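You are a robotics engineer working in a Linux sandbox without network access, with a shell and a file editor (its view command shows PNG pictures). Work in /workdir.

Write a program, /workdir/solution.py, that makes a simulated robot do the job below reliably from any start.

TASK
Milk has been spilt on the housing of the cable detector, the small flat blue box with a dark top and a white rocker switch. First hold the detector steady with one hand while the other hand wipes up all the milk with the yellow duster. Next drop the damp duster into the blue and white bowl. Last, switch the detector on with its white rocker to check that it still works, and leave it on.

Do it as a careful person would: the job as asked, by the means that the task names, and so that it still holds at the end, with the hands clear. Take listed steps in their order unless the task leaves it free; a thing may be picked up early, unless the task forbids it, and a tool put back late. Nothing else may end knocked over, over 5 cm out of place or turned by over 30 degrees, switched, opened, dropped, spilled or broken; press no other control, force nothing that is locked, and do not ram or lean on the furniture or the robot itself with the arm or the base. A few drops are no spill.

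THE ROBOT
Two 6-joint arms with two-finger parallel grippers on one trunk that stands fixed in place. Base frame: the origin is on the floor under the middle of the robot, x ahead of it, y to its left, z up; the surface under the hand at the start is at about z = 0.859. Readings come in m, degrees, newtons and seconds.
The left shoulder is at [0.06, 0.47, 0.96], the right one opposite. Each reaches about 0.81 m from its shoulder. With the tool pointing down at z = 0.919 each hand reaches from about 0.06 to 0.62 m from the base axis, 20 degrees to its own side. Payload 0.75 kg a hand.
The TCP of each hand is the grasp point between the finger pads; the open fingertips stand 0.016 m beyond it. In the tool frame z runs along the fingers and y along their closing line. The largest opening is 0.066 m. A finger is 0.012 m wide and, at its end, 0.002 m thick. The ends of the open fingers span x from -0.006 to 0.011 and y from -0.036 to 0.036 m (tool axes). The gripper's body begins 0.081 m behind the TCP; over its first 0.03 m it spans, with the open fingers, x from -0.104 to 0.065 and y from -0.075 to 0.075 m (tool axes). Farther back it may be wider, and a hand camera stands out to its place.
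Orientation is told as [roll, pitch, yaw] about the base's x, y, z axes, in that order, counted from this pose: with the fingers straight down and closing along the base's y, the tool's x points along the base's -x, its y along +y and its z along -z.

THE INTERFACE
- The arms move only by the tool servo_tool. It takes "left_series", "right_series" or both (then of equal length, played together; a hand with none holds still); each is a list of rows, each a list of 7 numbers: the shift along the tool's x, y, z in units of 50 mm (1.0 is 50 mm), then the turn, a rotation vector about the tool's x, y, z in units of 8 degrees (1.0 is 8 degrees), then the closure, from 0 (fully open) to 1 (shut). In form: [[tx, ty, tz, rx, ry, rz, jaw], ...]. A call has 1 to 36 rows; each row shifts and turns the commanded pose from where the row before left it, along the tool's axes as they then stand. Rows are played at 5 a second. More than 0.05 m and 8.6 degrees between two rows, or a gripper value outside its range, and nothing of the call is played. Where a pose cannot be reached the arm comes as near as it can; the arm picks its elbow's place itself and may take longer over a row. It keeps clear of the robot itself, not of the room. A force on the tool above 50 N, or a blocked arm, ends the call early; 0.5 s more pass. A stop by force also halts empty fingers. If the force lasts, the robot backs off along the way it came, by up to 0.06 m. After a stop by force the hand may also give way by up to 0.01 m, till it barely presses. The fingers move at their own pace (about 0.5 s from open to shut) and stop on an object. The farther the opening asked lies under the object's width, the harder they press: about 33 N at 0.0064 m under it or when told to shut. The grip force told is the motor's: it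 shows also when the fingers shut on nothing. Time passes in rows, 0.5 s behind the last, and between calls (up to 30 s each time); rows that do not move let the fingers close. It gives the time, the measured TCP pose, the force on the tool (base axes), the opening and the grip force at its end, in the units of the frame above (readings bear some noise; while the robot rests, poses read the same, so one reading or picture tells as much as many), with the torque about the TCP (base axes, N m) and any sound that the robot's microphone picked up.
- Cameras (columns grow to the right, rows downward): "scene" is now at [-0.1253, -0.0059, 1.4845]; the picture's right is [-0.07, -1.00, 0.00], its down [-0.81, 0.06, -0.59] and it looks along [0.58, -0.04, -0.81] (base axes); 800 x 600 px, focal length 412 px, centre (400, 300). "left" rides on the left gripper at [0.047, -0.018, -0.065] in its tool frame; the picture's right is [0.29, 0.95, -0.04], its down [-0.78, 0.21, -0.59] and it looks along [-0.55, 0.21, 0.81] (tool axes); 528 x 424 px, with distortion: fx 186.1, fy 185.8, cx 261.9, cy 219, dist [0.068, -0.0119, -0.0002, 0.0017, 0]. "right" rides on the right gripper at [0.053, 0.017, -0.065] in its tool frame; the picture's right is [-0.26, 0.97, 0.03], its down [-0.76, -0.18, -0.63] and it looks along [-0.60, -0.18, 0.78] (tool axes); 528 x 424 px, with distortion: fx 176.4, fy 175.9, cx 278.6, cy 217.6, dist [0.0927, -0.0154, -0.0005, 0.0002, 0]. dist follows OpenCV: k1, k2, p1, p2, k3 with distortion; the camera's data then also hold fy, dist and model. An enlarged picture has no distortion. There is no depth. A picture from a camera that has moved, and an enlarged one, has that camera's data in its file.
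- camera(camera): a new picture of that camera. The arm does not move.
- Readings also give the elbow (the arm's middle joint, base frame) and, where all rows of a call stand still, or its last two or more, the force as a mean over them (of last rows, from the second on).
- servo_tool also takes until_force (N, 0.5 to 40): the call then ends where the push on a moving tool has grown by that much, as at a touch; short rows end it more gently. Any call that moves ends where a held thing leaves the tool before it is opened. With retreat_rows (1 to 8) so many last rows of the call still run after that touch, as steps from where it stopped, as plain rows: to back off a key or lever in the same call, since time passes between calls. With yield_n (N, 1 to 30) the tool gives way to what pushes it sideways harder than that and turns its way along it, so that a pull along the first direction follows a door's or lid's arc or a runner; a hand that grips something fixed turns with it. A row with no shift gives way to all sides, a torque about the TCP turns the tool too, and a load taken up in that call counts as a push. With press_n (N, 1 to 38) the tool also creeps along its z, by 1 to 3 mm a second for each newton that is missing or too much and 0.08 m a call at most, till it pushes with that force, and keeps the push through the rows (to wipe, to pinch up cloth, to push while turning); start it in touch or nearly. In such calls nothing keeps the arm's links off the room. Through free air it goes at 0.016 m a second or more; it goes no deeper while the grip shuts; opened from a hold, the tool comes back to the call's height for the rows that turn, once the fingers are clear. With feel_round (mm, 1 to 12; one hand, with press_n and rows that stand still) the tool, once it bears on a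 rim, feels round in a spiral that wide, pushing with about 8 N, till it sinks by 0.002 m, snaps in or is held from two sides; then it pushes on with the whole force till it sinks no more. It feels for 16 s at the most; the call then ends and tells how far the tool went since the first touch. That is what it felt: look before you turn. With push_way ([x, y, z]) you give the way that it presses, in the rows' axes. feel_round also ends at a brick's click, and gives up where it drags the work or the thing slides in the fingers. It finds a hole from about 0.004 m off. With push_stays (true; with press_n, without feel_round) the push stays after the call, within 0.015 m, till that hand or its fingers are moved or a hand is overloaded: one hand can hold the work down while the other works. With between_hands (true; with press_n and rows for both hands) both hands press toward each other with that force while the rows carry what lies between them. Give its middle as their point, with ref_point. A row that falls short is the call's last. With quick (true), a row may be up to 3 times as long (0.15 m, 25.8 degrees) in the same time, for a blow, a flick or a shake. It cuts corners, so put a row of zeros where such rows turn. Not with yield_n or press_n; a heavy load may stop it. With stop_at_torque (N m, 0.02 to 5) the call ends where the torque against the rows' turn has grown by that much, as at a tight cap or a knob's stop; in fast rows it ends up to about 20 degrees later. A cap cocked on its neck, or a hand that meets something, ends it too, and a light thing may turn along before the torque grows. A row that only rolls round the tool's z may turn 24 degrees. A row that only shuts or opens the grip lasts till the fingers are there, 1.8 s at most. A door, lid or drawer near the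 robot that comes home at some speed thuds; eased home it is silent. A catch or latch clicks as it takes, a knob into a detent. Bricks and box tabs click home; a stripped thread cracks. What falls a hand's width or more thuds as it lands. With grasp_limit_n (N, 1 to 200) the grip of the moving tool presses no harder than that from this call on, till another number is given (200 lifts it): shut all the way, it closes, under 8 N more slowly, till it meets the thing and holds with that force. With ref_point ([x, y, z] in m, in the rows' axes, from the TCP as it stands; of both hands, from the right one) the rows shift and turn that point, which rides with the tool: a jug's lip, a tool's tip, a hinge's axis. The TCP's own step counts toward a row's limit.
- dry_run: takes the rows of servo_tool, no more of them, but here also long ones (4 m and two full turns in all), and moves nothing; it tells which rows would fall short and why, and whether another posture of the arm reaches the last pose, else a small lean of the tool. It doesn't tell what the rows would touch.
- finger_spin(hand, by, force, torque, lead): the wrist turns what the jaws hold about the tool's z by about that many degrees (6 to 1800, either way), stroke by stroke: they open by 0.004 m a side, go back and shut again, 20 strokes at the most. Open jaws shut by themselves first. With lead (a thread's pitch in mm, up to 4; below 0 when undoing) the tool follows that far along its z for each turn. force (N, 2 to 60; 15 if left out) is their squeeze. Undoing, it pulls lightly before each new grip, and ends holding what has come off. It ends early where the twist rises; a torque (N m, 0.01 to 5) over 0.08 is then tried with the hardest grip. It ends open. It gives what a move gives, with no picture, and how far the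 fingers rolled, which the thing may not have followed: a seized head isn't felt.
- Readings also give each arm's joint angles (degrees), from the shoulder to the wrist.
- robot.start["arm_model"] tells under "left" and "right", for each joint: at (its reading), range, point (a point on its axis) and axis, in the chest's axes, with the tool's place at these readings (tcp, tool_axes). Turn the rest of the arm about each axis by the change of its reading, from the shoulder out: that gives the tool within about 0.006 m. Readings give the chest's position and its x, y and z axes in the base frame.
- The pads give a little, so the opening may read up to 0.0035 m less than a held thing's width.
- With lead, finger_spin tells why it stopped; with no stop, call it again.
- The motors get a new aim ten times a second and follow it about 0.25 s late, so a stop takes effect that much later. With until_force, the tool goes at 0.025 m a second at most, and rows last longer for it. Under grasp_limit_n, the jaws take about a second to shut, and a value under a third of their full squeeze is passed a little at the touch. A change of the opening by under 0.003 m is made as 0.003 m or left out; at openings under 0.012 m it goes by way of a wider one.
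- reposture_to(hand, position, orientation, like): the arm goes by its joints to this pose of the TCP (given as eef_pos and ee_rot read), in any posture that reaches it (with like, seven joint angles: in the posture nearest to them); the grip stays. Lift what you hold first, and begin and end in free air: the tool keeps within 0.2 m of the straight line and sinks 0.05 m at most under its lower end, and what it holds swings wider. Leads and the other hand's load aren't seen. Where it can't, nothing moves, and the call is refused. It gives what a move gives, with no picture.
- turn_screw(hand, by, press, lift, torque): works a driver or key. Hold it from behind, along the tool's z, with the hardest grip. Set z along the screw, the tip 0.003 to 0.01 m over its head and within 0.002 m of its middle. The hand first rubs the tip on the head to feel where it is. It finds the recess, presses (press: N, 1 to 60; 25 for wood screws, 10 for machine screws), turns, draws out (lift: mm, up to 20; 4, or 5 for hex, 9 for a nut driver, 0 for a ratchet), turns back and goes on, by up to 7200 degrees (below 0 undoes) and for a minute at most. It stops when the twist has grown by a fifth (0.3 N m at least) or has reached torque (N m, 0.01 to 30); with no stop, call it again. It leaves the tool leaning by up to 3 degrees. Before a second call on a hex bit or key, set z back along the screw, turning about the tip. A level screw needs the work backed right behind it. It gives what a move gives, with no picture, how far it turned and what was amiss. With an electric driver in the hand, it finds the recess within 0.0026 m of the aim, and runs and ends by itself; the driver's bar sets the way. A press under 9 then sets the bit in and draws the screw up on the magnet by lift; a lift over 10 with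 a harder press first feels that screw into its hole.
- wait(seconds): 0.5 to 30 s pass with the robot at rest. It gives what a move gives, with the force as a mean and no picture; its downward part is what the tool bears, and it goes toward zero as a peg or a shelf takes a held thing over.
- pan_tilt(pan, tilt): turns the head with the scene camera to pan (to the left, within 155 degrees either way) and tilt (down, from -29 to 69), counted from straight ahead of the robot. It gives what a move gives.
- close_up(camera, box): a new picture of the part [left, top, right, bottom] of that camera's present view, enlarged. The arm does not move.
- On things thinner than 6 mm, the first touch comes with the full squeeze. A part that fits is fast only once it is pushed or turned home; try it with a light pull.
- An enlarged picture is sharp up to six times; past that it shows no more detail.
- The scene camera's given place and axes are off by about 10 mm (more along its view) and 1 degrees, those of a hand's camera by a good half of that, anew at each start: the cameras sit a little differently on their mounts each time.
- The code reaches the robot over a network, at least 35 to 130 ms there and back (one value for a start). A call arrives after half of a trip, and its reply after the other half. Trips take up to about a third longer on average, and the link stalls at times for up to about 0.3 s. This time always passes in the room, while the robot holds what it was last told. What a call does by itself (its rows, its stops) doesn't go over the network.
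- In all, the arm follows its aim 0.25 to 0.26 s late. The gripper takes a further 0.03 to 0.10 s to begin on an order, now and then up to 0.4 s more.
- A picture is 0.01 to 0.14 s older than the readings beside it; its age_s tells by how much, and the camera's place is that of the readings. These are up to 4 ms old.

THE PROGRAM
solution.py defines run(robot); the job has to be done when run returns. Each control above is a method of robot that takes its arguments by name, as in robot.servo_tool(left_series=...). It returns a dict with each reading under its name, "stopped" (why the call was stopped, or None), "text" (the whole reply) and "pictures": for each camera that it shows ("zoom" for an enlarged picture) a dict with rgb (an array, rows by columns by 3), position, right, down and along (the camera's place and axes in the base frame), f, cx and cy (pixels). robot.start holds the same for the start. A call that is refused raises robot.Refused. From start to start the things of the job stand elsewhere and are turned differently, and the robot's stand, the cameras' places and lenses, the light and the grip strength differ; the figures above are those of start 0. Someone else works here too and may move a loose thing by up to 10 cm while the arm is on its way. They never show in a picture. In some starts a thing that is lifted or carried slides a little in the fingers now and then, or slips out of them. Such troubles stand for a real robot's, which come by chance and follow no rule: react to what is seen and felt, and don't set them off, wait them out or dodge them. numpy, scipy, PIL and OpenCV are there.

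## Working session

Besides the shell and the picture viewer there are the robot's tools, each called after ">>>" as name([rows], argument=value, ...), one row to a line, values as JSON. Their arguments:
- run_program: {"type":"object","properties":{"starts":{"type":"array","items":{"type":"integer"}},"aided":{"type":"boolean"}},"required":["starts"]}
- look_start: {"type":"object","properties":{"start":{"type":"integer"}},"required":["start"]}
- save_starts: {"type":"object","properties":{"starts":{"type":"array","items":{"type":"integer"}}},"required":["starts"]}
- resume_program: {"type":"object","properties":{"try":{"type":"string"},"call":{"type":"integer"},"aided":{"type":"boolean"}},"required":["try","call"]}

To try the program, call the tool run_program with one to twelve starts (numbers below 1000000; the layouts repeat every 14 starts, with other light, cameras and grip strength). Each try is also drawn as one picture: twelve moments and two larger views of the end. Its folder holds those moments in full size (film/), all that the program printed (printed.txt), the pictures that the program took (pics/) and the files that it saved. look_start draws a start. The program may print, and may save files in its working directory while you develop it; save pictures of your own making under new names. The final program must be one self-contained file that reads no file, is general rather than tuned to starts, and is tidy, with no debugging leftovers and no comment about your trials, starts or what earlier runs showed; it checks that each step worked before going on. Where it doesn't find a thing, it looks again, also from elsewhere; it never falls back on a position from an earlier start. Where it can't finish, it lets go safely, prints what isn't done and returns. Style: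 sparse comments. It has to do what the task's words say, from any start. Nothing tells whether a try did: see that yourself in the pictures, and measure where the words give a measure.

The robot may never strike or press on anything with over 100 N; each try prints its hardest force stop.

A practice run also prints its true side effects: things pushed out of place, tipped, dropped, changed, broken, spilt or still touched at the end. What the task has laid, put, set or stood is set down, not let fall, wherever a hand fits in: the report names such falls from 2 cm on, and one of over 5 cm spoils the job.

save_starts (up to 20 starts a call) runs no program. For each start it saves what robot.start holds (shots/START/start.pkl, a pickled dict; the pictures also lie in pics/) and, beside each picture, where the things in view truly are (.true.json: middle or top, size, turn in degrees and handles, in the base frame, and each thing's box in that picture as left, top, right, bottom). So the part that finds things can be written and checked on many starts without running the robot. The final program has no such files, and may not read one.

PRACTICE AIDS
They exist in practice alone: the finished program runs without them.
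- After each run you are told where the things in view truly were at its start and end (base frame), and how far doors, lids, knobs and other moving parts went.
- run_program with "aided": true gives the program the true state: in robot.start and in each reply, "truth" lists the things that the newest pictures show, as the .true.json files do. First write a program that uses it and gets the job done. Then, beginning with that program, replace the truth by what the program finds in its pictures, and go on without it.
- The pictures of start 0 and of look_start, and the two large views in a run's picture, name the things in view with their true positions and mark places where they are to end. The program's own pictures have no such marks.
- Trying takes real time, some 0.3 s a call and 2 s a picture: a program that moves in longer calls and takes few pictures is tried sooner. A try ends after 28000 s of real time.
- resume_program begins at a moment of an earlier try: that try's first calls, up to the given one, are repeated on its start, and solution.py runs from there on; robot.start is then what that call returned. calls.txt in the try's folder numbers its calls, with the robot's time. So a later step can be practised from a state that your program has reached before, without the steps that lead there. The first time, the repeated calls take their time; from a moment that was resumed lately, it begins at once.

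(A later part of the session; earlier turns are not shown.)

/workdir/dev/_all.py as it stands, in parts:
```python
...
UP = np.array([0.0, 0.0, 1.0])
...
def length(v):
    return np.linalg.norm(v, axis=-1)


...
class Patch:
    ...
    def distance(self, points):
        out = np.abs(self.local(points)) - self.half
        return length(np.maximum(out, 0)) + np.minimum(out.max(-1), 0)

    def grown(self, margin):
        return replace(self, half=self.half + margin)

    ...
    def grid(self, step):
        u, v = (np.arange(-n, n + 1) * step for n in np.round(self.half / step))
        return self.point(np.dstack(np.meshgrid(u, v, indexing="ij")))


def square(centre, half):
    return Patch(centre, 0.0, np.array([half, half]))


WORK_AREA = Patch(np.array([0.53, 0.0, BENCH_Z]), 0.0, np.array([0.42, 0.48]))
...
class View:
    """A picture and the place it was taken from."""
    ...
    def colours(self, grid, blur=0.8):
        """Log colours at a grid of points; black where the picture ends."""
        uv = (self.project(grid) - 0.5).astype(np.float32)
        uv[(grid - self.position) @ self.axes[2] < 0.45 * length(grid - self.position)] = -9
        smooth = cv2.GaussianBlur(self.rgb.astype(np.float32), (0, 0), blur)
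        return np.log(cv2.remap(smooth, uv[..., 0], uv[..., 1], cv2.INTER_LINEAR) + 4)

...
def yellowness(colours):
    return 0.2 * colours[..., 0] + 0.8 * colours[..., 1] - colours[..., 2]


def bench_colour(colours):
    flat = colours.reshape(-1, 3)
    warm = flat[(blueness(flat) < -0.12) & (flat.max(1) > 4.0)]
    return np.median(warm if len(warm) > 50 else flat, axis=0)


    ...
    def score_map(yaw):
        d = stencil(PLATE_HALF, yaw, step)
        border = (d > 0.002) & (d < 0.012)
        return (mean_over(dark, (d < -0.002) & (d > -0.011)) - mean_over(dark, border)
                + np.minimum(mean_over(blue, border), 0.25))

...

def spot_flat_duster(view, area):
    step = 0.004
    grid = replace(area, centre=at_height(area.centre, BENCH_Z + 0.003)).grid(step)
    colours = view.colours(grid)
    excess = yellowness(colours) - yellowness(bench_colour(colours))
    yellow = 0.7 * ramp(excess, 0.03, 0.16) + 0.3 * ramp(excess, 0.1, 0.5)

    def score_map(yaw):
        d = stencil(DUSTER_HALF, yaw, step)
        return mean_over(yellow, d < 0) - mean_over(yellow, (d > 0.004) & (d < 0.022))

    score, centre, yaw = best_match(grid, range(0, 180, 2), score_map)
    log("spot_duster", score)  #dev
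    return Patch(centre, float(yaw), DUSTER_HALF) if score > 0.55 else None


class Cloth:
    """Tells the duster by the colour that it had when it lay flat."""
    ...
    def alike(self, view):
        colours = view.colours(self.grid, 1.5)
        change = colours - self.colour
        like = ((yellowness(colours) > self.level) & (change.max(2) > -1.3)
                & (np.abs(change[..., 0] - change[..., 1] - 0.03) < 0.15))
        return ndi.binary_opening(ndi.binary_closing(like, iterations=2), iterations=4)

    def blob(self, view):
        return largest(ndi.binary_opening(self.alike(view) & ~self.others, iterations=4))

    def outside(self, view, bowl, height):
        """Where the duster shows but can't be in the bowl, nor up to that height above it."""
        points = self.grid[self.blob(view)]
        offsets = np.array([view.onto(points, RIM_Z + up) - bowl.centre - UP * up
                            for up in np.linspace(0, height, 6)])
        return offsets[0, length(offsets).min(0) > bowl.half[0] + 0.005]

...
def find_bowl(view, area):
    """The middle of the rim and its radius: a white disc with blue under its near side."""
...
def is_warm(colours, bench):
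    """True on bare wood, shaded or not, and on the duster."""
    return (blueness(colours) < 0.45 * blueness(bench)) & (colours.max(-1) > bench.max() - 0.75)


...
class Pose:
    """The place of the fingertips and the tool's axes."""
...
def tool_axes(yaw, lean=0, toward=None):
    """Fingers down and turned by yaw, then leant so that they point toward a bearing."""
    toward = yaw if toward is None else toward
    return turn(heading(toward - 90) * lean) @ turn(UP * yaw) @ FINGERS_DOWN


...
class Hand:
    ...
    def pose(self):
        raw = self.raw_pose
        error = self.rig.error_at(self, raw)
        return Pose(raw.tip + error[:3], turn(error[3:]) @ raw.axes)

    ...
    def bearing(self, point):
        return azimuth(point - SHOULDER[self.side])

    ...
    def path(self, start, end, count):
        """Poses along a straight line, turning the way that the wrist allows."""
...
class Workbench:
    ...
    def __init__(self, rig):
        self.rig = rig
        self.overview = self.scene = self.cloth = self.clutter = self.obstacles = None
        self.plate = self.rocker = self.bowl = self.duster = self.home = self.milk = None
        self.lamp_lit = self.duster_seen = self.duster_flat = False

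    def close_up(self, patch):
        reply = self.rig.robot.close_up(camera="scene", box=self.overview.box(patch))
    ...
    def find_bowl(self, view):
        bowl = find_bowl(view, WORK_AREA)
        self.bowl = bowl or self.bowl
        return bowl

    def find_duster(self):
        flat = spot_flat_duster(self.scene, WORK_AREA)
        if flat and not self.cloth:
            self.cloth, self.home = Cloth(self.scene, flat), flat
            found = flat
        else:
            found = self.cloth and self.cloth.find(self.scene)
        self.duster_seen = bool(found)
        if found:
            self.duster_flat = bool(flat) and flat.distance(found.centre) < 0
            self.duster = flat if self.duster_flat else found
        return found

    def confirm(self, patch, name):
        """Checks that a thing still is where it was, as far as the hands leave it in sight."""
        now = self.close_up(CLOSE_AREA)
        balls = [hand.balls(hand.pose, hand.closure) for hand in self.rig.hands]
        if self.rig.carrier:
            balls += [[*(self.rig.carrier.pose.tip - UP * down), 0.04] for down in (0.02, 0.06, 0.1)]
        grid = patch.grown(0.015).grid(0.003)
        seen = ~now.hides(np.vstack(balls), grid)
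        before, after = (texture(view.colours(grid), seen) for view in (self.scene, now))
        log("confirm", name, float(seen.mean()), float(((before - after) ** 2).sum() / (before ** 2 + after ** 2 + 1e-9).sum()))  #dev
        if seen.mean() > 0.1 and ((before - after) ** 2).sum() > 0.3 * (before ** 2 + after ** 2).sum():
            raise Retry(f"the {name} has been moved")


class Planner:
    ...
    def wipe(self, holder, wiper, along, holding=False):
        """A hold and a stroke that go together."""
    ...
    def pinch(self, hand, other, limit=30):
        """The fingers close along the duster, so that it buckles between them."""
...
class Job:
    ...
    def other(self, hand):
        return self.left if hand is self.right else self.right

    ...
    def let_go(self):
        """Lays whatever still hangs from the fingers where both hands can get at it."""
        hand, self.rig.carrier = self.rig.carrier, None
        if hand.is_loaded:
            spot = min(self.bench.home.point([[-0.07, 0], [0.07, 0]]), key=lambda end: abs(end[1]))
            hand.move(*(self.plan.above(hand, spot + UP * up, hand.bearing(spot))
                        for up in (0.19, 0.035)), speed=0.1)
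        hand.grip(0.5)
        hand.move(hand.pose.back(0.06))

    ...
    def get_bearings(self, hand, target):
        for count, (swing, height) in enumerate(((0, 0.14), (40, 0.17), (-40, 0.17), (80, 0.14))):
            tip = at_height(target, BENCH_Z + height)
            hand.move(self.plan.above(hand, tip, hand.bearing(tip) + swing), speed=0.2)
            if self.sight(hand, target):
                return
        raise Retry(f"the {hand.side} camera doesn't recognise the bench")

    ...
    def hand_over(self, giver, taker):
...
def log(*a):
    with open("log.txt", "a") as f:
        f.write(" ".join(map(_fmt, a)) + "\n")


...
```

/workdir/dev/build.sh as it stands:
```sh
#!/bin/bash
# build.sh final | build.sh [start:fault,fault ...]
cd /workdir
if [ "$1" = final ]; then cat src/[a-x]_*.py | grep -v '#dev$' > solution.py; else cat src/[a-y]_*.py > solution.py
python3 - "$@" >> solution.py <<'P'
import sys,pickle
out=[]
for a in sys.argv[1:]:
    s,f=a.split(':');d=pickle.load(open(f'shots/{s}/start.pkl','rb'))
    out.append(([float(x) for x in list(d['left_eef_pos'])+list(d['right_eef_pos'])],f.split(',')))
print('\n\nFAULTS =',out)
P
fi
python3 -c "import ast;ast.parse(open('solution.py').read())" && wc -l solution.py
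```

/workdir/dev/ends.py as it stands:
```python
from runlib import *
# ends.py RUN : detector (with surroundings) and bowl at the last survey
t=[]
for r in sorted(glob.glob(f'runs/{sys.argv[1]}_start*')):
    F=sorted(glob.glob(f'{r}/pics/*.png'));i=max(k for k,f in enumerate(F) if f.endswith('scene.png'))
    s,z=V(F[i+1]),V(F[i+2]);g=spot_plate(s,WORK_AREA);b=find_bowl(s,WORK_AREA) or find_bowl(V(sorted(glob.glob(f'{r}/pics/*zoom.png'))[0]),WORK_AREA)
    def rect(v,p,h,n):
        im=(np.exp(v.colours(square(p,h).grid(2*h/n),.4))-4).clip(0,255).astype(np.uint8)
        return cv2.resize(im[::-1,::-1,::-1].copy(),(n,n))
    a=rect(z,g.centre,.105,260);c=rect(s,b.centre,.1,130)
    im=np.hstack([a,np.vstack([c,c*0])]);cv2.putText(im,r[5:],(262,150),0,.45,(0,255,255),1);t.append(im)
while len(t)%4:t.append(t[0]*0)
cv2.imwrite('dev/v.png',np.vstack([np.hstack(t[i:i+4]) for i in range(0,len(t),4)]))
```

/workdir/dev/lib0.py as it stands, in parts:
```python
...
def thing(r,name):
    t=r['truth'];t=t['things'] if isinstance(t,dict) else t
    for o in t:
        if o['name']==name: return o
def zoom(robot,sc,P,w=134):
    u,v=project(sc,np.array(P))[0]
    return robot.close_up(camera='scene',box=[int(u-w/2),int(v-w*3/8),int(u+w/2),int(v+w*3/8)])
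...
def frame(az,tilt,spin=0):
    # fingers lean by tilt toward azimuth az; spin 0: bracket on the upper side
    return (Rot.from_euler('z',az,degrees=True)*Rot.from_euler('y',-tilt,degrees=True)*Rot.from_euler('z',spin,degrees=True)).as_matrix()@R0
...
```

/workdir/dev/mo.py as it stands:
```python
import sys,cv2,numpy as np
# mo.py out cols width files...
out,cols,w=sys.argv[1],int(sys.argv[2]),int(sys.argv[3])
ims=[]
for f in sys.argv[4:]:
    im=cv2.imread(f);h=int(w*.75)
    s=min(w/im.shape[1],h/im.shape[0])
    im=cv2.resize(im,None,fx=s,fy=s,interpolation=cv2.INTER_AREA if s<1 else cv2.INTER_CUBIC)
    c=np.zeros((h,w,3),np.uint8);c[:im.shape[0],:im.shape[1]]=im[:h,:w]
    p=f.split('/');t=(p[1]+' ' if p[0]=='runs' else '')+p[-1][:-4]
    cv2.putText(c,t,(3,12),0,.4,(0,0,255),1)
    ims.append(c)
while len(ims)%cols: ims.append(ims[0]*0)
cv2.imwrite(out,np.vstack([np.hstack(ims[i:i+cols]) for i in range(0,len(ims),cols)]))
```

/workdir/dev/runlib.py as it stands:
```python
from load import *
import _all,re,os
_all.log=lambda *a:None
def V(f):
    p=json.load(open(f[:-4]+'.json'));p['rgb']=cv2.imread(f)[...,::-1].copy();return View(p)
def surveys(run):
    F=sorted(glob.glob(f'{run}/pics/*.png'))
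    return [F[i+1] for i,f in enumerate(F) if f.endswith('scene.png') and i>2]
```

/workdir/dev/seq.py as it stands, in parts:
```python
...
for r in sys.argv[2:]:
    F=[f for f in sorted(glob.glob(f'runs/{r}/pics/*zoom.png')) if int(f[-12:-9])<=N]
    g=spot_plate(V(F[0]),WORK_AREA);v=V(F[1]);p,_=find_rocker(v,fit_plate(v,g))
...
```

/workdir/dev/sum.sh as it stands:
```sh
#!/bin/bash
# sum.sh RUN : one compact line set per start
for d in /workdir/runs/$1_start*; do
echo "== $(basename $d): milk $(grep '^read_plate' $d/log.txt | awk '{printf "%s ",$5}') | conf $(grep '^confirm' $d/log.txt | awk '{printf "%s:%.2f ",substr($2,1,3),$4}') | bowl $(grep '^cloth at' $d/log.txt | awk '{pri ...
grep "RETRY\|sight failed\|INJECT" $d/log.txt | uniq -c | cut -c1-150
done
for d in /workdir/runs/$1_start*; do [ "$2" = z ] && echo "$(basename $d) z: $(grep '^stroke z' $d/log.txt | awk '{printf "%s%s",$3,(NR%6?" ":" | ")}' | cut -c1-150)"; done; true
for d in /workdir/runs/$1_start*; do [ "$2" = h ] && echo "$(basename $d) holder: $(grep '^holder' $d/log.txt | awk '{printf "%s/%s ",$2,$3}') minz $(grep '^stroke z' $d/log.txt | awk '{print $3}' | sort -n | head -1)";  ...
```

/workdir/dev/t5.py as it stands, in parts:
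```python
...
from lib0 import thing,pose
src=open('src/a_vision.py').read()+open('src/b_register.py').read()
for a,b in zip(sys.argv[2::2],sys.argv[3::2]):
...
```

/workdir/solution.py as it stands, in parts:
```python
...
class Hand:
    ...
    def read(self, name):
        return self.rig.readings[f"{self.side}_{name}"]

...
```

```bash
cd /workdir && dev/sum.sh 021 h; python3 dev/ends.py 021
```

```text
== 021_start35: milk 1212 0 0 0  | conf det:0.01 dus:0.01 bow:0.00 det:0.03  | bowl 0  | drop <r1.0  | chi 2 4 4 1 2 
== 021_start36: milk 1161 0 0 0  | conf det:0.00 dus:0.01 bow:0.01 det:0.07  | bowl 0  | drop <l0.2  | chi 3 1 3 1 1 
== 021_start37: milk 1213 0 0 0  | conf det:0.01 dus:0.01 bow:0.02 det:0.02  | bowl 0  | drop <r1.9  | chi 1 2 6 3 1 
== 021_start38: milk 1172 0 0 0  | conf det:0.01 dus:0.01 bow:0.01 det:0.14  | bowl 0  | drop <r1.2  | chi 4 2 2 1 1 
== 021_start39: milk 1267 0 0 0  | conf det:0.01 dus:0.01 bow:0.09 det:0.05  | bowl 210  | drop <r3.7  | chi 1 1 1 0 1 
== 021_start40: milk 1073 0 0 0  | conf det:0.02 dus:0.01 bow:0.01 det:0.04  | bowl 0  | drop <l0.2  | chi 2 1 1 1 0 
== 021_start41: milk 1273 22 22 0 0 0  | conf det:0.00 dus:0.01 det:0.06 bow:0.01 det:0.04  | bowl 0  | drop <l0.2  | chi 4 5 3 3 1 1 2 
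== 021_start42: milk 1298 0 0 0  | conf det:0.01 dus:0.01 bow:0.03 det:0.04  | bowl 133  | drop <l0.3  | chi 1 2 0 1 0 
== 021_start43: milk 1082 0 0 0  | conf det:0.01 dus:0.01 bow:0.01 det:0.04  | bowl 0  | drop <l0.2  | chi 6 4 1 0 1 
== 021_start44: milk 1183 0 0 0  | conf det:0.01 dus:0.02 bow:0.01 det:0.03  | bowl 0  | drop <r1.3  | chi 2 16 1 1 5 
== 021_start45: milk 1254 0 0 0  | conf det:0.00 dus:0.01 bow:0.01 det:0.03  | bowl 0  | drop <l0.5  | chi 0 3 1 0 2 
== 021_start46: milk 1255 0 0 0  | conf det:0.01 dus:0.01 bow:0.00 det:0.03  | bowl 0  | drop <r4.0  | chi 1 1 7 1 2 
021_start35 holder: 3/10 3/10 3/10 3/10 3/11  minz -2
021_start36 holder: -3/10 -3/10 -3/9 -3/11 -3/10  minz -3
021_start37 holder: 7/12 7/10 7/10 7/9 7/10  minz -15
021_start38 holder: -1/10 -1/10 -1/10 -1/10 -1/10  minz -2
021_start39 holder: 3/9 2/10 2/10 2/10 2/10  minz -14
021_start40 holder: -6/8 -6/10 -6/10 -6/9 -6/10  minz -1
021_start41 holder: 1/9 1/9 1/10 1/9 1/10 0/8 0/10 0/10 0/10 0/10  minz -2
021_start42 holder: 5/10 5/10 5/11 5/10 5/10  minz -2
021_start43 holder: -9/10 -9/10 -9/10 -9/10 -9/10  minz -12
021_start44 holder: -2/10 -2/10 -2/10 -2/8 -2/9  minz -7
021_start45 holder: 2/11 2/10 2/11 2/10 2/10  minz -4
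021_start46 holder: -2/9 -1/9 -1/10 -1/9 -1/10  minz -10
```

View /workdir/dev/v.png

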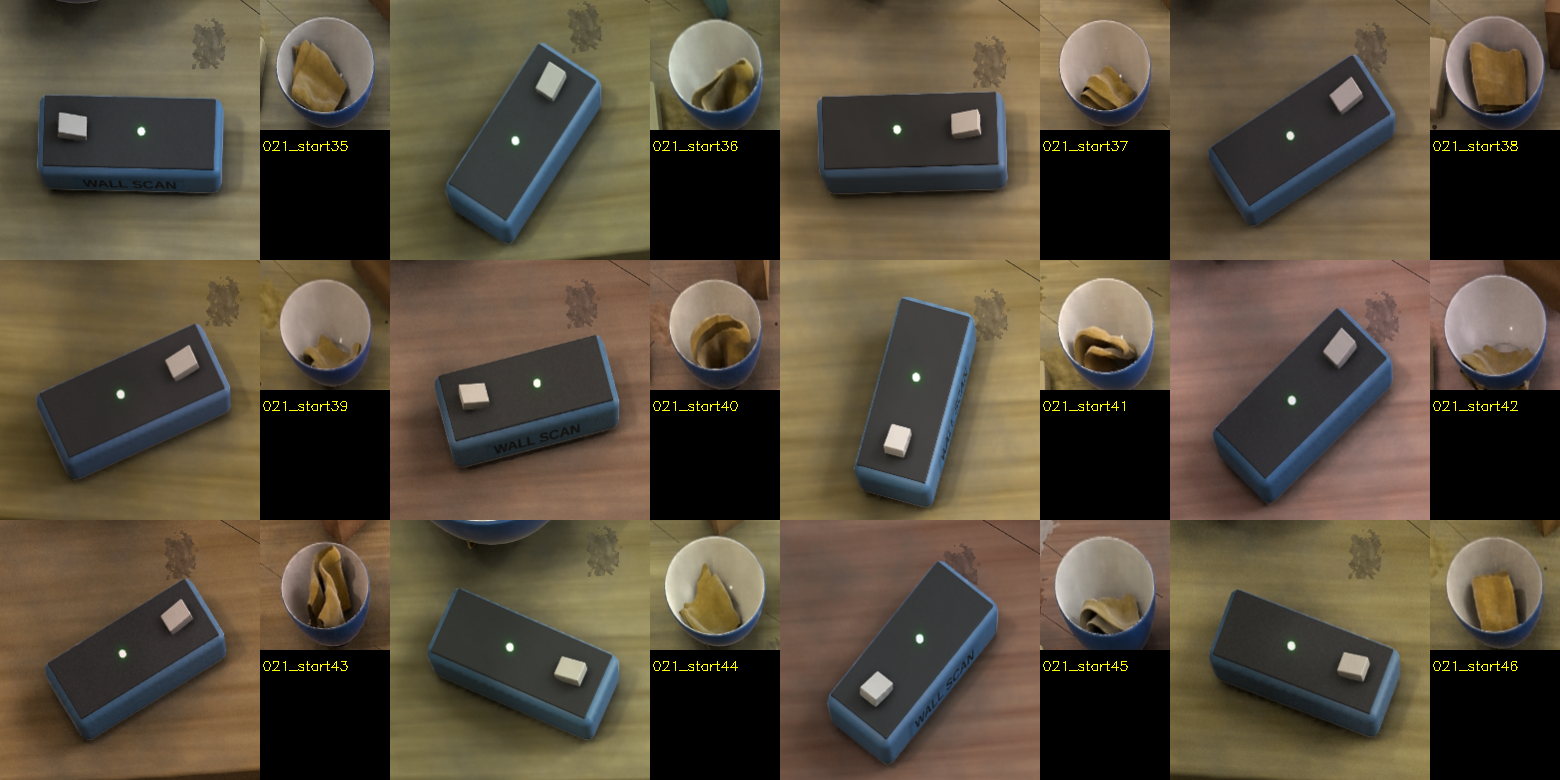

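```bash
cd /workdir && dev/build.sh final && cat > dev/lint.py <<'E'
import ast,re,builtins
src=open('solution.py').read();t=ast.parse(src)
names=[n.id for n in ast.walk(t) if isinstance(n,ast.Name) and isinstance(n.ctx,ast.Load)]
attrs=[n.attr for n in ast.walk(t) if isinstance(n,ast.Attribute) and isinstance(n.ctx,ast.Load)]
defined=set(dir(builtins))
for n in ast.walk(t):
    if isinstance(n,(ast.FunctionDef,ast.ClassDef)):
        defined.add(n.name)
        if n.name not in names+attrs and n.name not in('run','__init__'):print('unused def',n.name)
    if isinstance(n,ast.arg):defined.add(n.arg)
    if isinstance(n,ast.ExceptHandler):defined.add(n.name)
    if isinstance(n,ast.alias):
        a=n.asname or n.name;defined.add(a)
        if a not in names:print('unused import',a)
    if isinstance(n,ast.Name) and isinstance(n.ctx,ast.Store):
        defined.add(n.id)
        if n.id not in names and n.id!='_':print('unused name',n.id,n.lineno)
    if isinstance(n,ast.Attribute) and isinstance(n.ctx,ast.Store) and n.attr not in attrs:print('unused attr',n.attr,n.lineno)
    if isinstance(n,ast.FunctionDef):
        loads={m.id for m in ast.walk(n) if isinstance(m,ast.Name) and isinstance(m.ctx,ast.Load)}
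        for v in {m.id for m in ast.walk(n) if isinstance(m,ast.Name) and isinstance(m.ctx,ast.Store)}|{a.arg for a in n.args.args}:
            if v not in loads and v not in('_','self'):print('unused local',n.name,v)
print('undefined',set(names)-defined)
for i,l in enumerate(src.split('\n'),1):
    if len(l)>100:print(i,len(l),l)
print([l.strip() for l in src.split('\n') if '#' in l])
E
python3 dev/lint.py; python3 dev/mo.py dev/v.png 4 400 $(for s in 43 37; do ls runs/021_start$s/pics/*zoom.png | sed -n '4p;8p;9p;11p'; done)
```

```text
1306 solution.py
unused local get_bearings count
unused name SPREAD 730
undefined set()
349 101     """Where along the plate there is milk, one value a square millimetre, and if the lamp is lit."""
892 101             balls += [[*(self.rig.carrier.pose.tip - UP * down), 0.04] for down in (0.02, 0.06, 0.1)]
896 104         if seen.mean() > 0.1 and ((before - after) ** 2).sum() > 0.3 * (before ** 2 + after ** 2).sum():
915 103         poses = {lean: Pose(tip, tool_axes(yaw, lean, hand.bearing(tip))) for lean in range(0, 70, 10)}
963 101         for skew, flip, lean in itertools.product(range(-90, 90, 15), (90, 270), range(-50, 60, 10)):
1116 104         if not self.bench.duster_seen or (self.holder and not self.plan.pinch(wanted, self.holder, 10)):
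1154 107             if self.rig.carrier is self.right and not self.plan.wipe(self.left, self.right, self.wet_spot):
1290 103         for step in (self.let_go,) * bool(self.rig.carrier) + (self.release_detector, self.clear_view):
['# Rough sizes, to know the things by', "# The duster's sheen depends on the viewpoint, so it only serves the wide searches.", '# In tool axes from the fingertips: balls (x, y, z, radius) and the corners of an open finger', 'OVERHANG = 0.015  # how far cloth stands out beyond the fingertips before it hangs down', '# A hard or sudden push would shake the milk about.', "# A duster that isn't caught slides toward the finger that stood higher.", '# The near wall can hide it from the head.']
```

View /workdir/dev/v.png

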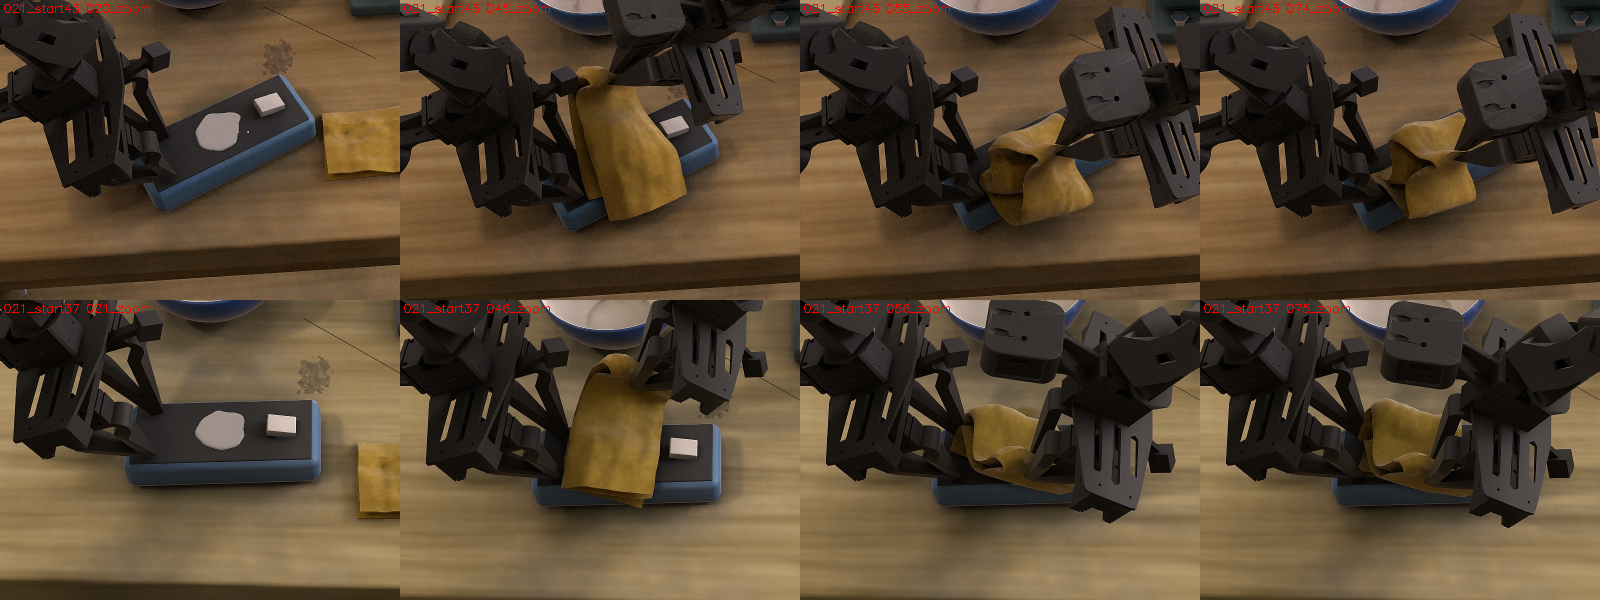

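```bash
cd /workdir && cat > dev/margins.py <<'E'
import glob,re,numpy as np,sys
R={}
def add(k,v,d):R.setdefault(k,[]).append((v,d[5:].replace('_start','_')))
for d in sorted(glob.glob('runs/0[12]*_start*')):
    if int(d[5:8])<int(sys.argv[1]):continue
    try:L=open(d+'/log.txt').read().split('\n')
    except:continue
    first=True
    for l in L:
        w=l.split()
        if l.startswith('spot_plate'):add('plate>0.8',float(w[1]),d)
        if l.startswith('spot_duster') and first:add('duster>0.55',float(w[1]),d);first=False
        if l.startswith('find_bowl'):add('bowl>1',float(w[1]),d)
        if l.startswith('read_plate'):
            add('green on>.05' if float(w[2])>.05 else 'green off<.05',float(w[2]),d)
            if float(w[2])<.05:add('clean max<.35' if int(w[4])==0 else 'milk max',float(w[6]),d)
        if l.startswith('yellow in'):add('yellow>100',int(w[3]),d)
        if l.startswith('learn'):add('inliers>100',int(re.search(r'\((\d+),',l).group(1)),d);add('chi<30',float(w[-1]),d)
for k,v in R.items():
    v=sorted(v);print(k,len(v),'low',v[:3],'high',v[-3:])
E
python3 dev/margins.py 14
```

```text
plate>0.8 266 low [(0.656, '015_18'), (0.82, '014_6'), (0.86, '015_17')] high [(1.204, '021_41'), (1.207, '021_41'), (1.214, '021_41')]
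green off<.05 219 low [(-0.016, '020_34'), (-0.014, '016_21'), (-0.013, '016_22')] high [(0.006, '019_10'), (0.006, '020_10'), (0.01, '021_38')]
milk max 106 low [(0.853, '021_45'), (0.857, '020_33'), (0.873, '016_27')] high [(1.449, '016_10'), (1.449, '016_10'), (1.449, '016_10')]
bowl>1 339 low [(0.468, '015_18'), (0.762, '015_10'), (0.762, '015_10')] high [(1.689, '020_31'), (1.689, '020_31'), (1.689, '020_31')]
duster>0.55 61 low [(0.654, '021_39'), (0.668, '014_13'), (0.711, '017_7')] high [(0.967, '020_32'), (0.968, '016_24'), (0.989, '015_20')]
inliers>100 310 low [(114, '014_6'), (137, '016_22'), (141, '016_22')] high [(888, '021_41'), (902, '021_41'), (980, '021_41')]
chi<30 310 low [(0.119, '014_11'), (0.128, '016_17'), (0.139, '015_17')] high [(15.017, '020_32'), (15.695, '021_44'), (16.594, '015_17')]
clean max<.35 113 low [(0.028, '016_26'), (0.032, '016_26'), (0.036, '020_31')] high [(0.241, '016_22'), (0.261, '014_1'), (0.34, '016_22')]
green on>.05 44 low [(0.106, '021_36'), (0.13, '016_22'), (0.13, '016_26')] high [(0.18, '015_20'), (0.188, '014_11'), (0.189, '021_43')]
yellow>100 39 low [(0, '015_15'), (0, '015_22'), (0, '015_22')] high [(2076, '020_10'), (2084, '015_10'), (2276, '016_17')]
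```

>>> save_starts(starts=[80,81,82,83,84,85,86,87,88,89,90,91,92,93,94,95,96,97,98,99])

```text
shots/80: start.pkl, pics/000_scene.true.json, pics/000_right.true.json, pics/000_left.true.json
shots/81: start.pkl, pics/000_scene.true.json, pics/000_right.true.json, pics/000_left.true.json
shots/82: start.pkl, pics/000_scene.true.json, pics/000_right.true.json, pics/000_left.true.json
shots/83: start.pkl, pics/000_scene.true.json, pics/000_right.true.json, pics/000_left.true.json
shots/84: start.pkl, pics/000_scene.true.json, pics/000_right.true.json, pics/000_left.true.json
shots/85: start.pkl, pics/000_scene.true.json, pics/000_right.true.json, pics/000_left.true.json
shots/86: start.pkl, pics/000_scene.true.json, pics/000_right.true.json, pics/000_left.true.json
shots/87: start.pkl, pics/000_scene.true.json, pics/000_right.true.json, pics/000_left.true.json
shots/88: start.pkl, pics/000_scene.true.json, pics/000_right.true.json, pics/000_left.true.json
shots/89: start.pkl, pics/000_scene.true.json, pics/000_right.true.json, pics/000_left.true.json
shots/90: start.pkl, pics/000_scene.true.json, pics/000_right.true.json, pics/000_left.true.json
shots/91: start.pkl, pics/000_scene.true.json, pics/000_right.true.json, pics/000_left.true.json
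shots/92: start.pkl, pics/000_scene.true.json, pics/000_right.true.json, pics/000_left.true.json
shots/93: start.pkl, pics/000_scene.true.json, pics/000_right.true.json, pics/000_left.true.json
shots/94: start.pkl, pics/000_scene.true.json, pics/000_right.true.json, pics/000_left.true.json
shots/95: start.pkl, pics/000_scene.true.json, pics/000_right.true.json, pics/000_left.true.json
shots/96: start.pkl, pics/000_scene.true.json, pics/000_right.true.json, pics/000_left.true.json
shots/97: start.pkl, pics/000_scene.true.json, pics/000_right.true.json, pics/000_left.true.json
shots/98: start.pkl, pics/000_scene.true.json, pics/000_right.true.json, pics/000_left.true.json
shots/99: start.pkl, pics/000_scene.true.json, pics/000_right.true.json, pics/000_left.true.json
```

```bash
cd /workdir && ls dev; cat dev/load.py; cat > dev/t9.py <<'E'
from runlib import *
S=[]
_all.log=lambda *a:S.append(a[1]) if a[0]=='spot_duster' else None
t=[]
for r in ['021_start39','014_start13','017_start7','020_start32']:
    v=V(sorted(glob.glob(f'runs/{r}/pics/*zoom.png'))[0]);d=spot_flat_duster(v,WORK_AREA)
    g=d.grown(.04).grid(.001);c=v.colours(g);ex=yellowness(c)-yellowness(bench_colour(v.colours(WORK_AREA.grid(.004))))
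    D=d.distance(g);print(r,S[-1],np.percentile(ex[D<0],[10,50,90]),np.percentile(ex[(D>.004)&(D<.022)],[10,50,90]))
    t.append(np.hstack([(np.exp(c)-4).clip(0,255).astype(np.uint8)[...,::-1],np.repeat((ex*400+50).clip(0,255).astype(np.uint8)[...,None],3,2)]))
cv2.imwrite('dev/v.png',np.hstack(t))
E
python3 dev/t9.py
```

```text
_all.py
a_vision_old.py
build.sh
c1.py
c2.py
c3.py
c4.py
c5.py
c6.py
e1.py
e2.py
e3.py
e4.py
ends.py
held.py
held0.py
last.sh
lib0.py
lint.py
load.py
m0.png
m12.png
m6.png
margins.py
mo.py
mont.py
reg0.pkl
reg5.pkl
reg7.pkl
regall.pkl
runlib.py
seq.py
sum.sh
t1.py
t2.py
t3.py
t4.py
t5.py
t6.py
t7.py
t8.py
tiles.py
v.png
v2.png
viz.py
wp.py
import sys,glob,pickle,json,time
sys.path.insert(0,'dev')
from lib0 import thing,pose,rot_of
_src=''.join(open(f).read() for f in sorted(glob.glob('src/[a-y]_*.py')))
open('dev/_all.py','w').write(_src)
from _all import *
np.set_printoptions(precision=1,suppress=True,linewidth=200)Traceback (most recent call last):
  File "/workdir/dev/t9.py", line 3, in <module>
    _all.log=lambda *a:S.append(a[1]) if a[0]=='spot_duster' else None
    ^^^^
NameError: name '_all' is not defined. Did you mean: 'all'?
```

View /workdir/dev/v.png

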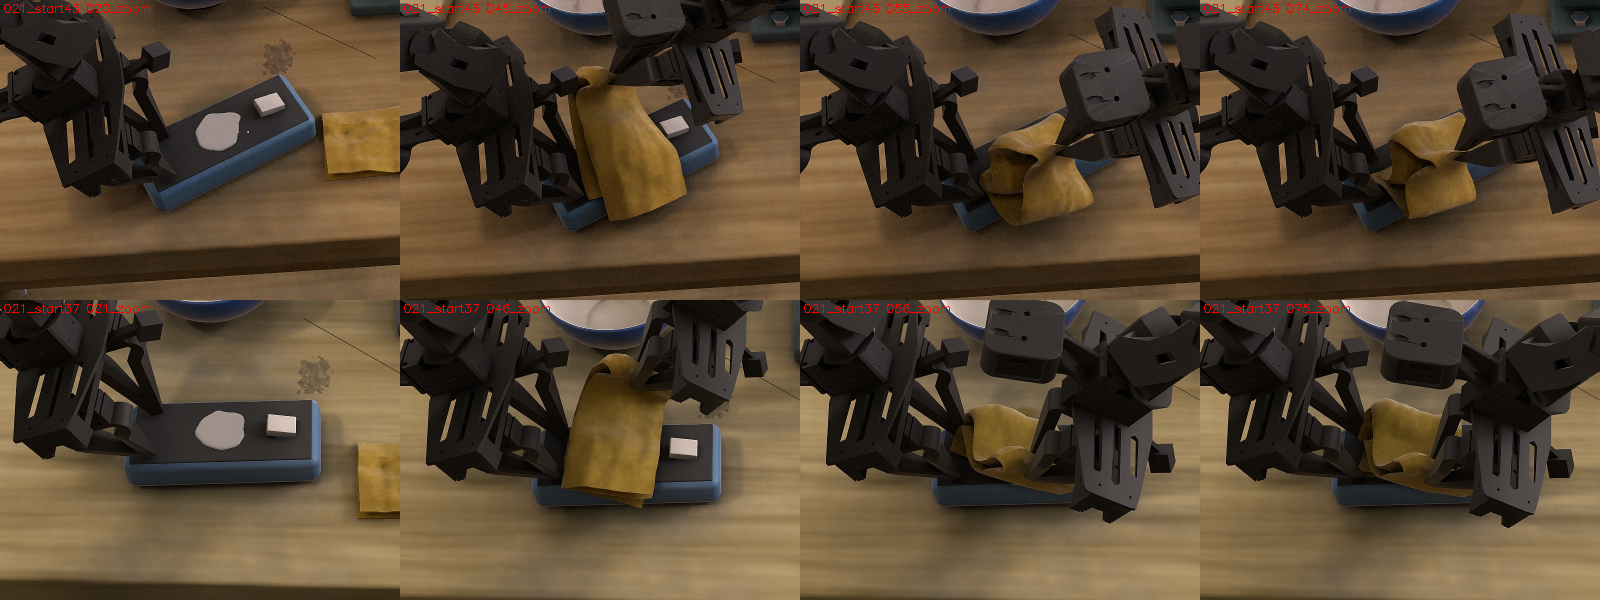

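```bash
cd /workdir && sed -i '1a import _all' dev/t9.py && python3 dev/t9.py; cat dev/t1.py | head -40
```

```text
021_start39 0.6544307 [0.1 0.2 0.3] [-0.1 -0.   0.1]
014_start13 0.6681391 [0.1 0.3 0.4] [-0.1  0.   0.1]
017_start7 0.7108735 [0.1 0.3 0.4] [-0.1 -0.   0.1]
020_start32 0.9672325 [0.4 0.8 0.9] [-0.1 -0.   0. ]
import sys,json,pickle,time;sys.path.insert(0,'src');sys.path.insert(0,'dev')
from a_vision import *
from lib0 import thing
np.set_printoptions(precision=1,suppress=True,linewidth=200)
S=[]
for s in range(80):
    d=pickle.load(open(f'shots/{s}/start.pkl','rb'));d['truth']=json.load(open(f'shots/{s}/pics/000_scene.true.json'))
    v=View(d['pictures']['scene']);det,du,bo=(thing(d,n) for n in('cable detector','yellow duster','cereal bowl'))
    t=time.time()
    g,sc=spot_plate(v,WORK_AREA,range(0,180,5));e=(g.centre-det['centre'])[:2]*1000
    g2,sc2=spot_flat_duster(v,WORK_AREA,range(0,180,4));e2=(g2.centre-du['centre'])[:2]*1000-e
    f2=fit_patch(v,g2,off_duster,.0012)
    b=find_bowl(v,WORK_AREA);e3=(b.centre-bo['centre'])[:2]*1000-e if b is not None and bo else np.zeros(2)*np.nan
    S.append([sc*100,*e,sc2*100,*e2,*e3,*(f2.half*1000 if f2 else [np.nan]*2),time.time()-t])
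    if sc<.9 or abs(e).max()>35 or sc2<.6 or abs(e2).max()>15 or abs(e3).max()>18 or f2 is None: print(s,np.array(S[-1]))
S=np.array(S);print(np.nanmin(S,0),np.nanmax(S,0),np.nanmean(S,0),np.nanstd(S,0),np.isnan(S).sum(0),sep='\n')
```

View /workdir/dev/v.png

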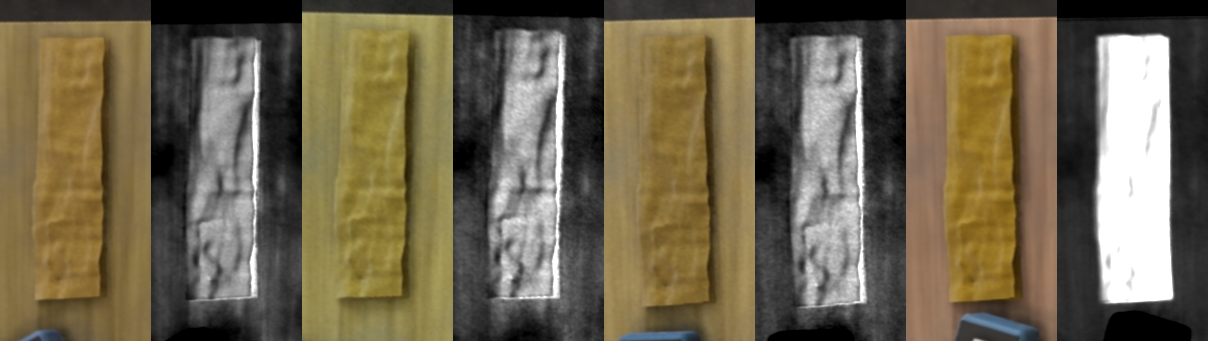

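```bash
cd /workdir && cat > dev/t10.py <<'E'
from runlib import *
import _all
rows=[]
for s in sorted(int(x.split('/')[1]) for x in glob.glob('shots/*')):
    d=pickle.load(open(f'shots/{s}/start.pkl','rb'));d['truth']=json.load(open(f'shots/{s}/pics/000_scene.true.json'))
    v=View(d['pictures']['scene']);du=thing(d,'yellow duster')
    keep={}
    def bm(grid,options,score_map):
        M=np.array([score_map(o) for o in options]);m=M.max(0);far=length((grid-du['centre'])[...,:2])>.13
        keep['fp']=m[far].max();keep['fpat']=grid[far][m[far].argmax()];c=np.unravel_index(m.argmax(),m.shape);keep['s']=m[c]
        return 1,grid[c],options[M[:,c[0],c[1]].argmax()]
    _all.best_match=bm
    p=spot_flat_duster(v,WORK_AREA);g=p.grown(.04).grid(.002);c=v.colours(g);D=p.distance(g);ok=is_warm(c,bench_colour(c))
    a,b=np.median(c[(D<-.005)&ok],0),np.median(c[(D>.008)&ok],0)
    rows.append([s,keep['s'],keep['fp'],yellowness(a)-yellowness(b),yellowness(a),yellowness(b),*(a-b),length((p.centre-du['centre'])[:2]),*keep['fpat'][:2]])
R=np.array(rows);np.set_printoptions(precision=2)
print(R[np.argsort(R[:,3])[:12]]);print(R[np.argsort(-R[:,2])[:6]]);print(np.percentile(R,[0,5,25,50,75,95,100],axis=0))
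E
python3 dev/t10.py
```

```text
[[87.    0.52  0.39  0.19  0.75  0.56 -0.06 -0.13 -0.31  0.02  0.25 -0.09]
 [39.    0.68  0.32  0.24  0.71  0.47  0.02 -0.05 -0.28  0.02  0.29 -0.01]
 [10.    0.72  0.34  0.28  0.72  0.45 -0.03 -0.09 -0.35  0.01  0.29 -0.04]
 [ 7.    0.72  0.34  0.29  0.71  0.41 -0.13 -0.19 -0.47  0.01  0.21  0.35]
 [13.    0.68  0.39  0.3   0.77  0.48 -0.04 -0.09 -0.38  0.03  0.21 -0.1 ]
 [26.    0.74  0.44  0.31  0.69  0.39  0.1   0.02 -0.27  0.01  0.25 -0.13]
 [55.    0.72  0.38  0.32  0.81  0.49  0.17  0.11 -0.19  0.02  0.2  -0.07]
 [36.    0.76  0.34  0.32  0.68  0.36  0.18  0.1  -0.2   0.01  0.36 -0.02]
 [73.    0.73  0.36  0.32  0.79  0.47 -0.06 -0.2  -0.49  0.01  0.24 -0.1 ]
 [83.    0.8   0.38  0.33  0.73  0.39 -0.15 -0.24 -0.55  0.02  0.32 -0.03]
 [96.    0.75  0.42  0.33  0.73  0.39  0.15  0.07 -0.25  0.02  0.26  0.35]
 [50.    0.68  0.4   0.33  0.87  0.53  0.18  0.12 -0.21  0.02  0.73  0.08]]
[[20.    0.97  0.82  0.74  0.93  0.2   0.04  0.04 -0.69  0.    0.82 -0.44]
 [ 4.    0.9   0.7   0.47  0.65  0.18  0.1   0.06 -0.4   0.01  0.82  0.1 ]
 [32.    0.96  0.69  0.76  1.01  0.25 -0.03 -0.05 -0.8   0.01  0.83  0.1 ]
 [24.    0.94  0.69  0.57  0.73  0.16  0.12  0.08 -0.49  0.01  0.68  0.04]
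 [90.    0.92  0.68  0.48  0.75  0.27  0.13  0.14 -0.34  0.01  0.77  0.05]
 [66.    0.96  0.67  0.64  0.88  0.24  0.22  0.25 -0.4   0.01  0.63  0.03]]
[[ 0.    0.52  0.32  0.19  0.52  0.06 -0.15 -0.24 -0.8   0.    0.2  -0.45]
 [ 4.95  0.72  0.36  0.31  0.61  0.15 -0.12 -0.14 -0.63  0.01  0.25 -0.44]
 [24.75  0.82  0.4   0.37  0.68  0.24 -0.03 -0.06 -0.52  0.01  0.32 -0.03]
 [49.5   0.88  0.46  0.45  0.73  0.27  0.04  0.01 -0.43  0.01  0.73  0.04]
 [74.25  0.92  0.58  0.52  0.8   0.37  0.12  0.08 -0.34  0.02  0.8   0.09]
 [94.05  0.95  0.67  0.62  0.93  0.48  0.18  0.17 -0.23  0.03  0.83  0.13]
 [99.    0.97  0.82  0.76  1.01  0.56  0.28  0.25 -0.19  0.03  0.89  0.35]]
```

```bash
cd /workdir && python3 - <<'E'
def edit(p,*pairs):
    s=open(p).read()
    for a,b in pairs:
        assert s.count(a)==1,a
        s=s.replace(a,b)
    open(p,'w').write(s)
edit('src/a_vision.py',
('def spot_flat_duster(view, area):','def spot_flat_duster(view, area, least_score):'),
('DUSTER_HALF) if score > 0.55 else None','DUSTER_HALF) if score > least_score else None'),
('"""Where along the plate there is milk, one value a square millimetre, and if the lamp is lit."""','"""Where along the plate each square millimetre of milk is, and whether the lamp is lit."""'),
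('# Rough sizes, to know the things by\n','# Rough sizes, to know the things by. The bench\'s nominal height only fixes the scene frame.\n'))
edit('src/d_job.py',
('flat = spot_flat_duster(self.scene, WORK_AREA)','flat = spot_flat_duster(self.scene, WORK_AREA, 0.55 if self.cloth else 0.35)'),
('''        self.lamp_lit = self.duster_seen = self.duster_flat = False
''','''        self.lamp_lit = self.duster_seen = self.duster_flat = False
        self.alarm_level = 0.3
'''),
('''            balls += [[*(self.rig.carrier.pose.tip - UP * down), 0.04] for down in (0.02, 0.06, 0.1)]
''','''            tip = self.rig.carrier.pose.tip
            balls += [[*(tip - UP * down), 0.04] for down in (0.02, 0.06, 0.1)]
'''),
('''        log("confirm", name, float(seen.mean()), float(((before - after) ** 2).sum() / (before ** 2 + after ** 2 + 1e-9).sum()))  #dev
        if seen.mean() > 0.1 and ((before - after) ** 2).sum() > 0.3 * (before ** 2 + after ** 2).sum():
''','''        change = ((before - after) ** 2).sum() / (before ** 2 + after ** 2 + 1e-9).sum()
        log("confirm", name, float(seen.mean()), float(change))  #dev
        if seen.mean() > 0.1 and change > self.alarm_level:
            self.alarm_level += 0.08  # so that a mere shadow can't hold the job up for good
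'''),
('''        poses = {lean: Pose(tip, tool_axes(yaw, lean, hand.bearing(tip))) for lean in range(0, 70, 10)}
''','''        poses = {lean: Pose(tip, tool_axes(yaw, lean, hand.bearing(tip)))
                 for lean in range(0, 70, 10)}
'''),
('''itertools.product(range(-90, 90, 15), (90, 270), range(-50, 60, 10)):''','''itertools.product(
                range(-90, 90, 15), (90, 270), range(-50, 60, 10)):'''),
('''        for count, (swing, height) in enumerate(((0, 0.14), (40, 0.17), (-40, 0.17), (80, 0.14))):''','''        for swing, height in (0, 0.14), (40, 0.17), (-40, 0.17), (80, 0.14):'''),
('''        if not self.bench.duster_seen or (self.holder and not self.plan.pinch(wanted, self.holder, 10)):
''','''        hindered = self.holder and not self.plan.pinch(wanted, self.holder, 10)
        if hindered or not self.bench.duster_seen:
'''),
('''            if self.rig.carrier is self.right and not self.plan.wipe(self.left, self.right, self.wet_spot):
                self.hand_over(self.right, self.left)
''','''            carrier = self.rig.carrier
            if not self.plan.wipe(self.other(carrier), carrier, self.wet_spot):
                self.hand_over(carrier, self.other(carrier))
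'''),
('''        for step in (self.let_go,) * bool(self.rig.carrier) + (self.release_detector, self.clear_view):
''','''        steps = [self.let_go] if self.rig.carrier else []
        for step in steps + [self.release_detector, self.clear_view]:
'''))
E
sed -i 's/spot_flat_duster(v,WORK_AREA)/spot_flat_duster(v,WORK_AREA,.3)/' dev/t9.py dev/t10.py
cat > dev/t11.py <<'E'
from runlib import *
import _all
t=[]
for r in sys.argv[1:]:
    F=sorted(glob.glob(f'runs/{r}/pics/*zoom.png'));v=V(F[0]);d=spot_flat_duster(v,WORK_AREA,.3);C=Cloth(v,d);b=find_bowl(v,WORK_AREA)
    A=sorted(glob.glob(f'runs/{r}/pics/*.png'));i=[k for k,f in enumerate(A) if f.endswith('scene.png')][-2]
    for f in A[i-2:i]:
        w=V(f);im=(np.exp(w.colours(C.grid))-4).clip(0,255).astype(np.uint8)[...,::-1].copy()
        for m,col in((C.others,(255,0,0)),(C.alike(w),(0,255,0)),(C.blob(w),(0,0,255))):im[m&~ndi.binary_erosion(m)]=col
        t.append(im[::-1,::-1][20:400,60:420]);print(r,f[-12:],len(C.outside(w,b,.08)),len(C.outside(w,b,.03)))
cv2.imwrite('dev/v.png',np.hstack(t))
E
python3 dev/t11.py 021_start39 021_start42
```

```text
021_start39 092_zoom.png 210 210
021_start39 097_zoom.png 0 0
021_start42 099_zoom.png 133 133
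021_start42 104_zoom.png 0 0
```

View /workdir/dev/v.png

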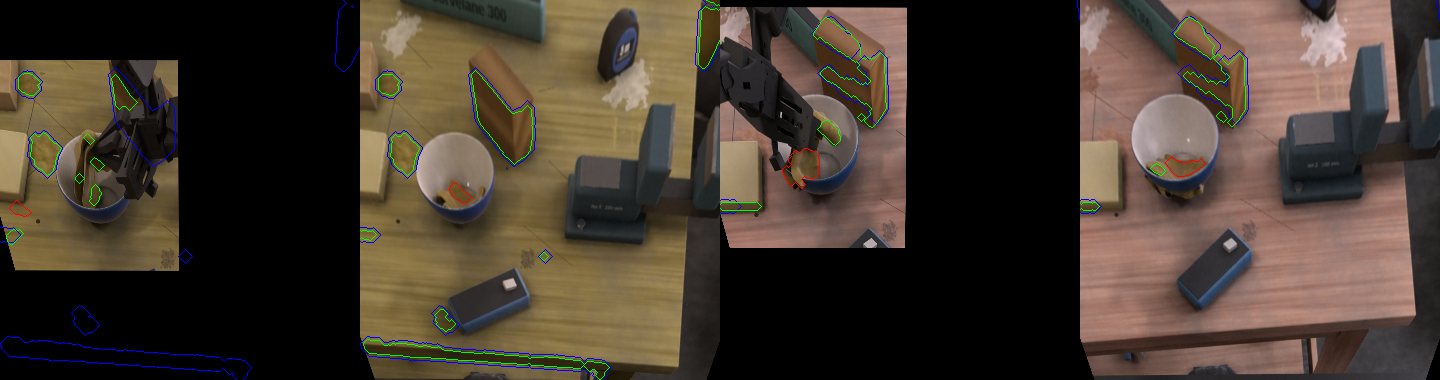

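```bash
cd /workdir && python3 - <<'E'
import sys;sys.path.insert(0,'dev')
from runlib import *
t=[]
for r,ns in (('021_start42',('096','099','104')),('021_start39',('092','097'))):
    b=find_bowl(V(sorted(glob.glob(f'runs/{r}/pics/*zoom.png'))[0]),WORK_AREA)
    for n in ns:
        f=sorted(glob.glob(f'runs/{r}/pics/*zoom.png'),key=lambda f:abs(int(f[-12:-9])-int(n)))[0]
        v=V(f);im=(np.exp(v.colours(square(b.centre-[.02,0,0],.12).grid(.00075),.4))-4).clip(0,255).astype(np.uint8)[::-1,::-1,::-1];t.append(im)
cv2.imwrite('dev/v.png',np.hstack(t))
E
ls runs/021_start42/film | tail -4; grep -A8 "^drop cost" runs/021_start42/log.txt | cut -c1-190
```

```text
08_122s.png
09_134s.png
10_159s.png
11_164s.png
drop cost 0.268 <l tip [560. 161. 931.] lean 40 to -32 br -32 | d 0.468 q -1 27 1> <l tip [ 560.  161. 1076.] lean 40 to -32 br -32 | d 0.529 q -0 53 1>
  . 121.7 <l tip [ 557.  158. 1066.] lean 39 to -32 br -31 | d 0.528 q -1 53 0> F [-8.100 4.800 -6.600] w 0.0031 33.0    
confirm bowl 0.627 0.025
  . 125.2 <l tip [565. 161. 946.] lean 42 to -31 br -32 | d 0.471 q -0 27 0> F [0.700 -1.100 5.900] w 0.0031 32.8    
  . 126.0 <l tip [561. 162. 932.] lean 40 to -32 br -31 | d 0.468 q -1 27 1> F [2.200 -0.900 6.600] w 0.0031 32.7    
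cloth at bowl 133
  . 127.9 <l tip [560. 162. 931.] lean 40 to -32 br -32 | d 0.467 q -1 27 1> F [-5.500 1.900 -1.500] w 0.053 0.1    
  . 129.5 <l tip [ 517.  188. 1026.] lean 38 to -32 br -32 | d 0.468 q -1 43 1> F [1.100 -0.600 -8.100] w 0.053 0.0    
  . 132.3 <l tip [ 249.  372. 1084.] lean 3 to -36 br -26 | d 0.396 q -0 97 0> F [8.700 -5.300 4.500] w 0.066 0.0    
```

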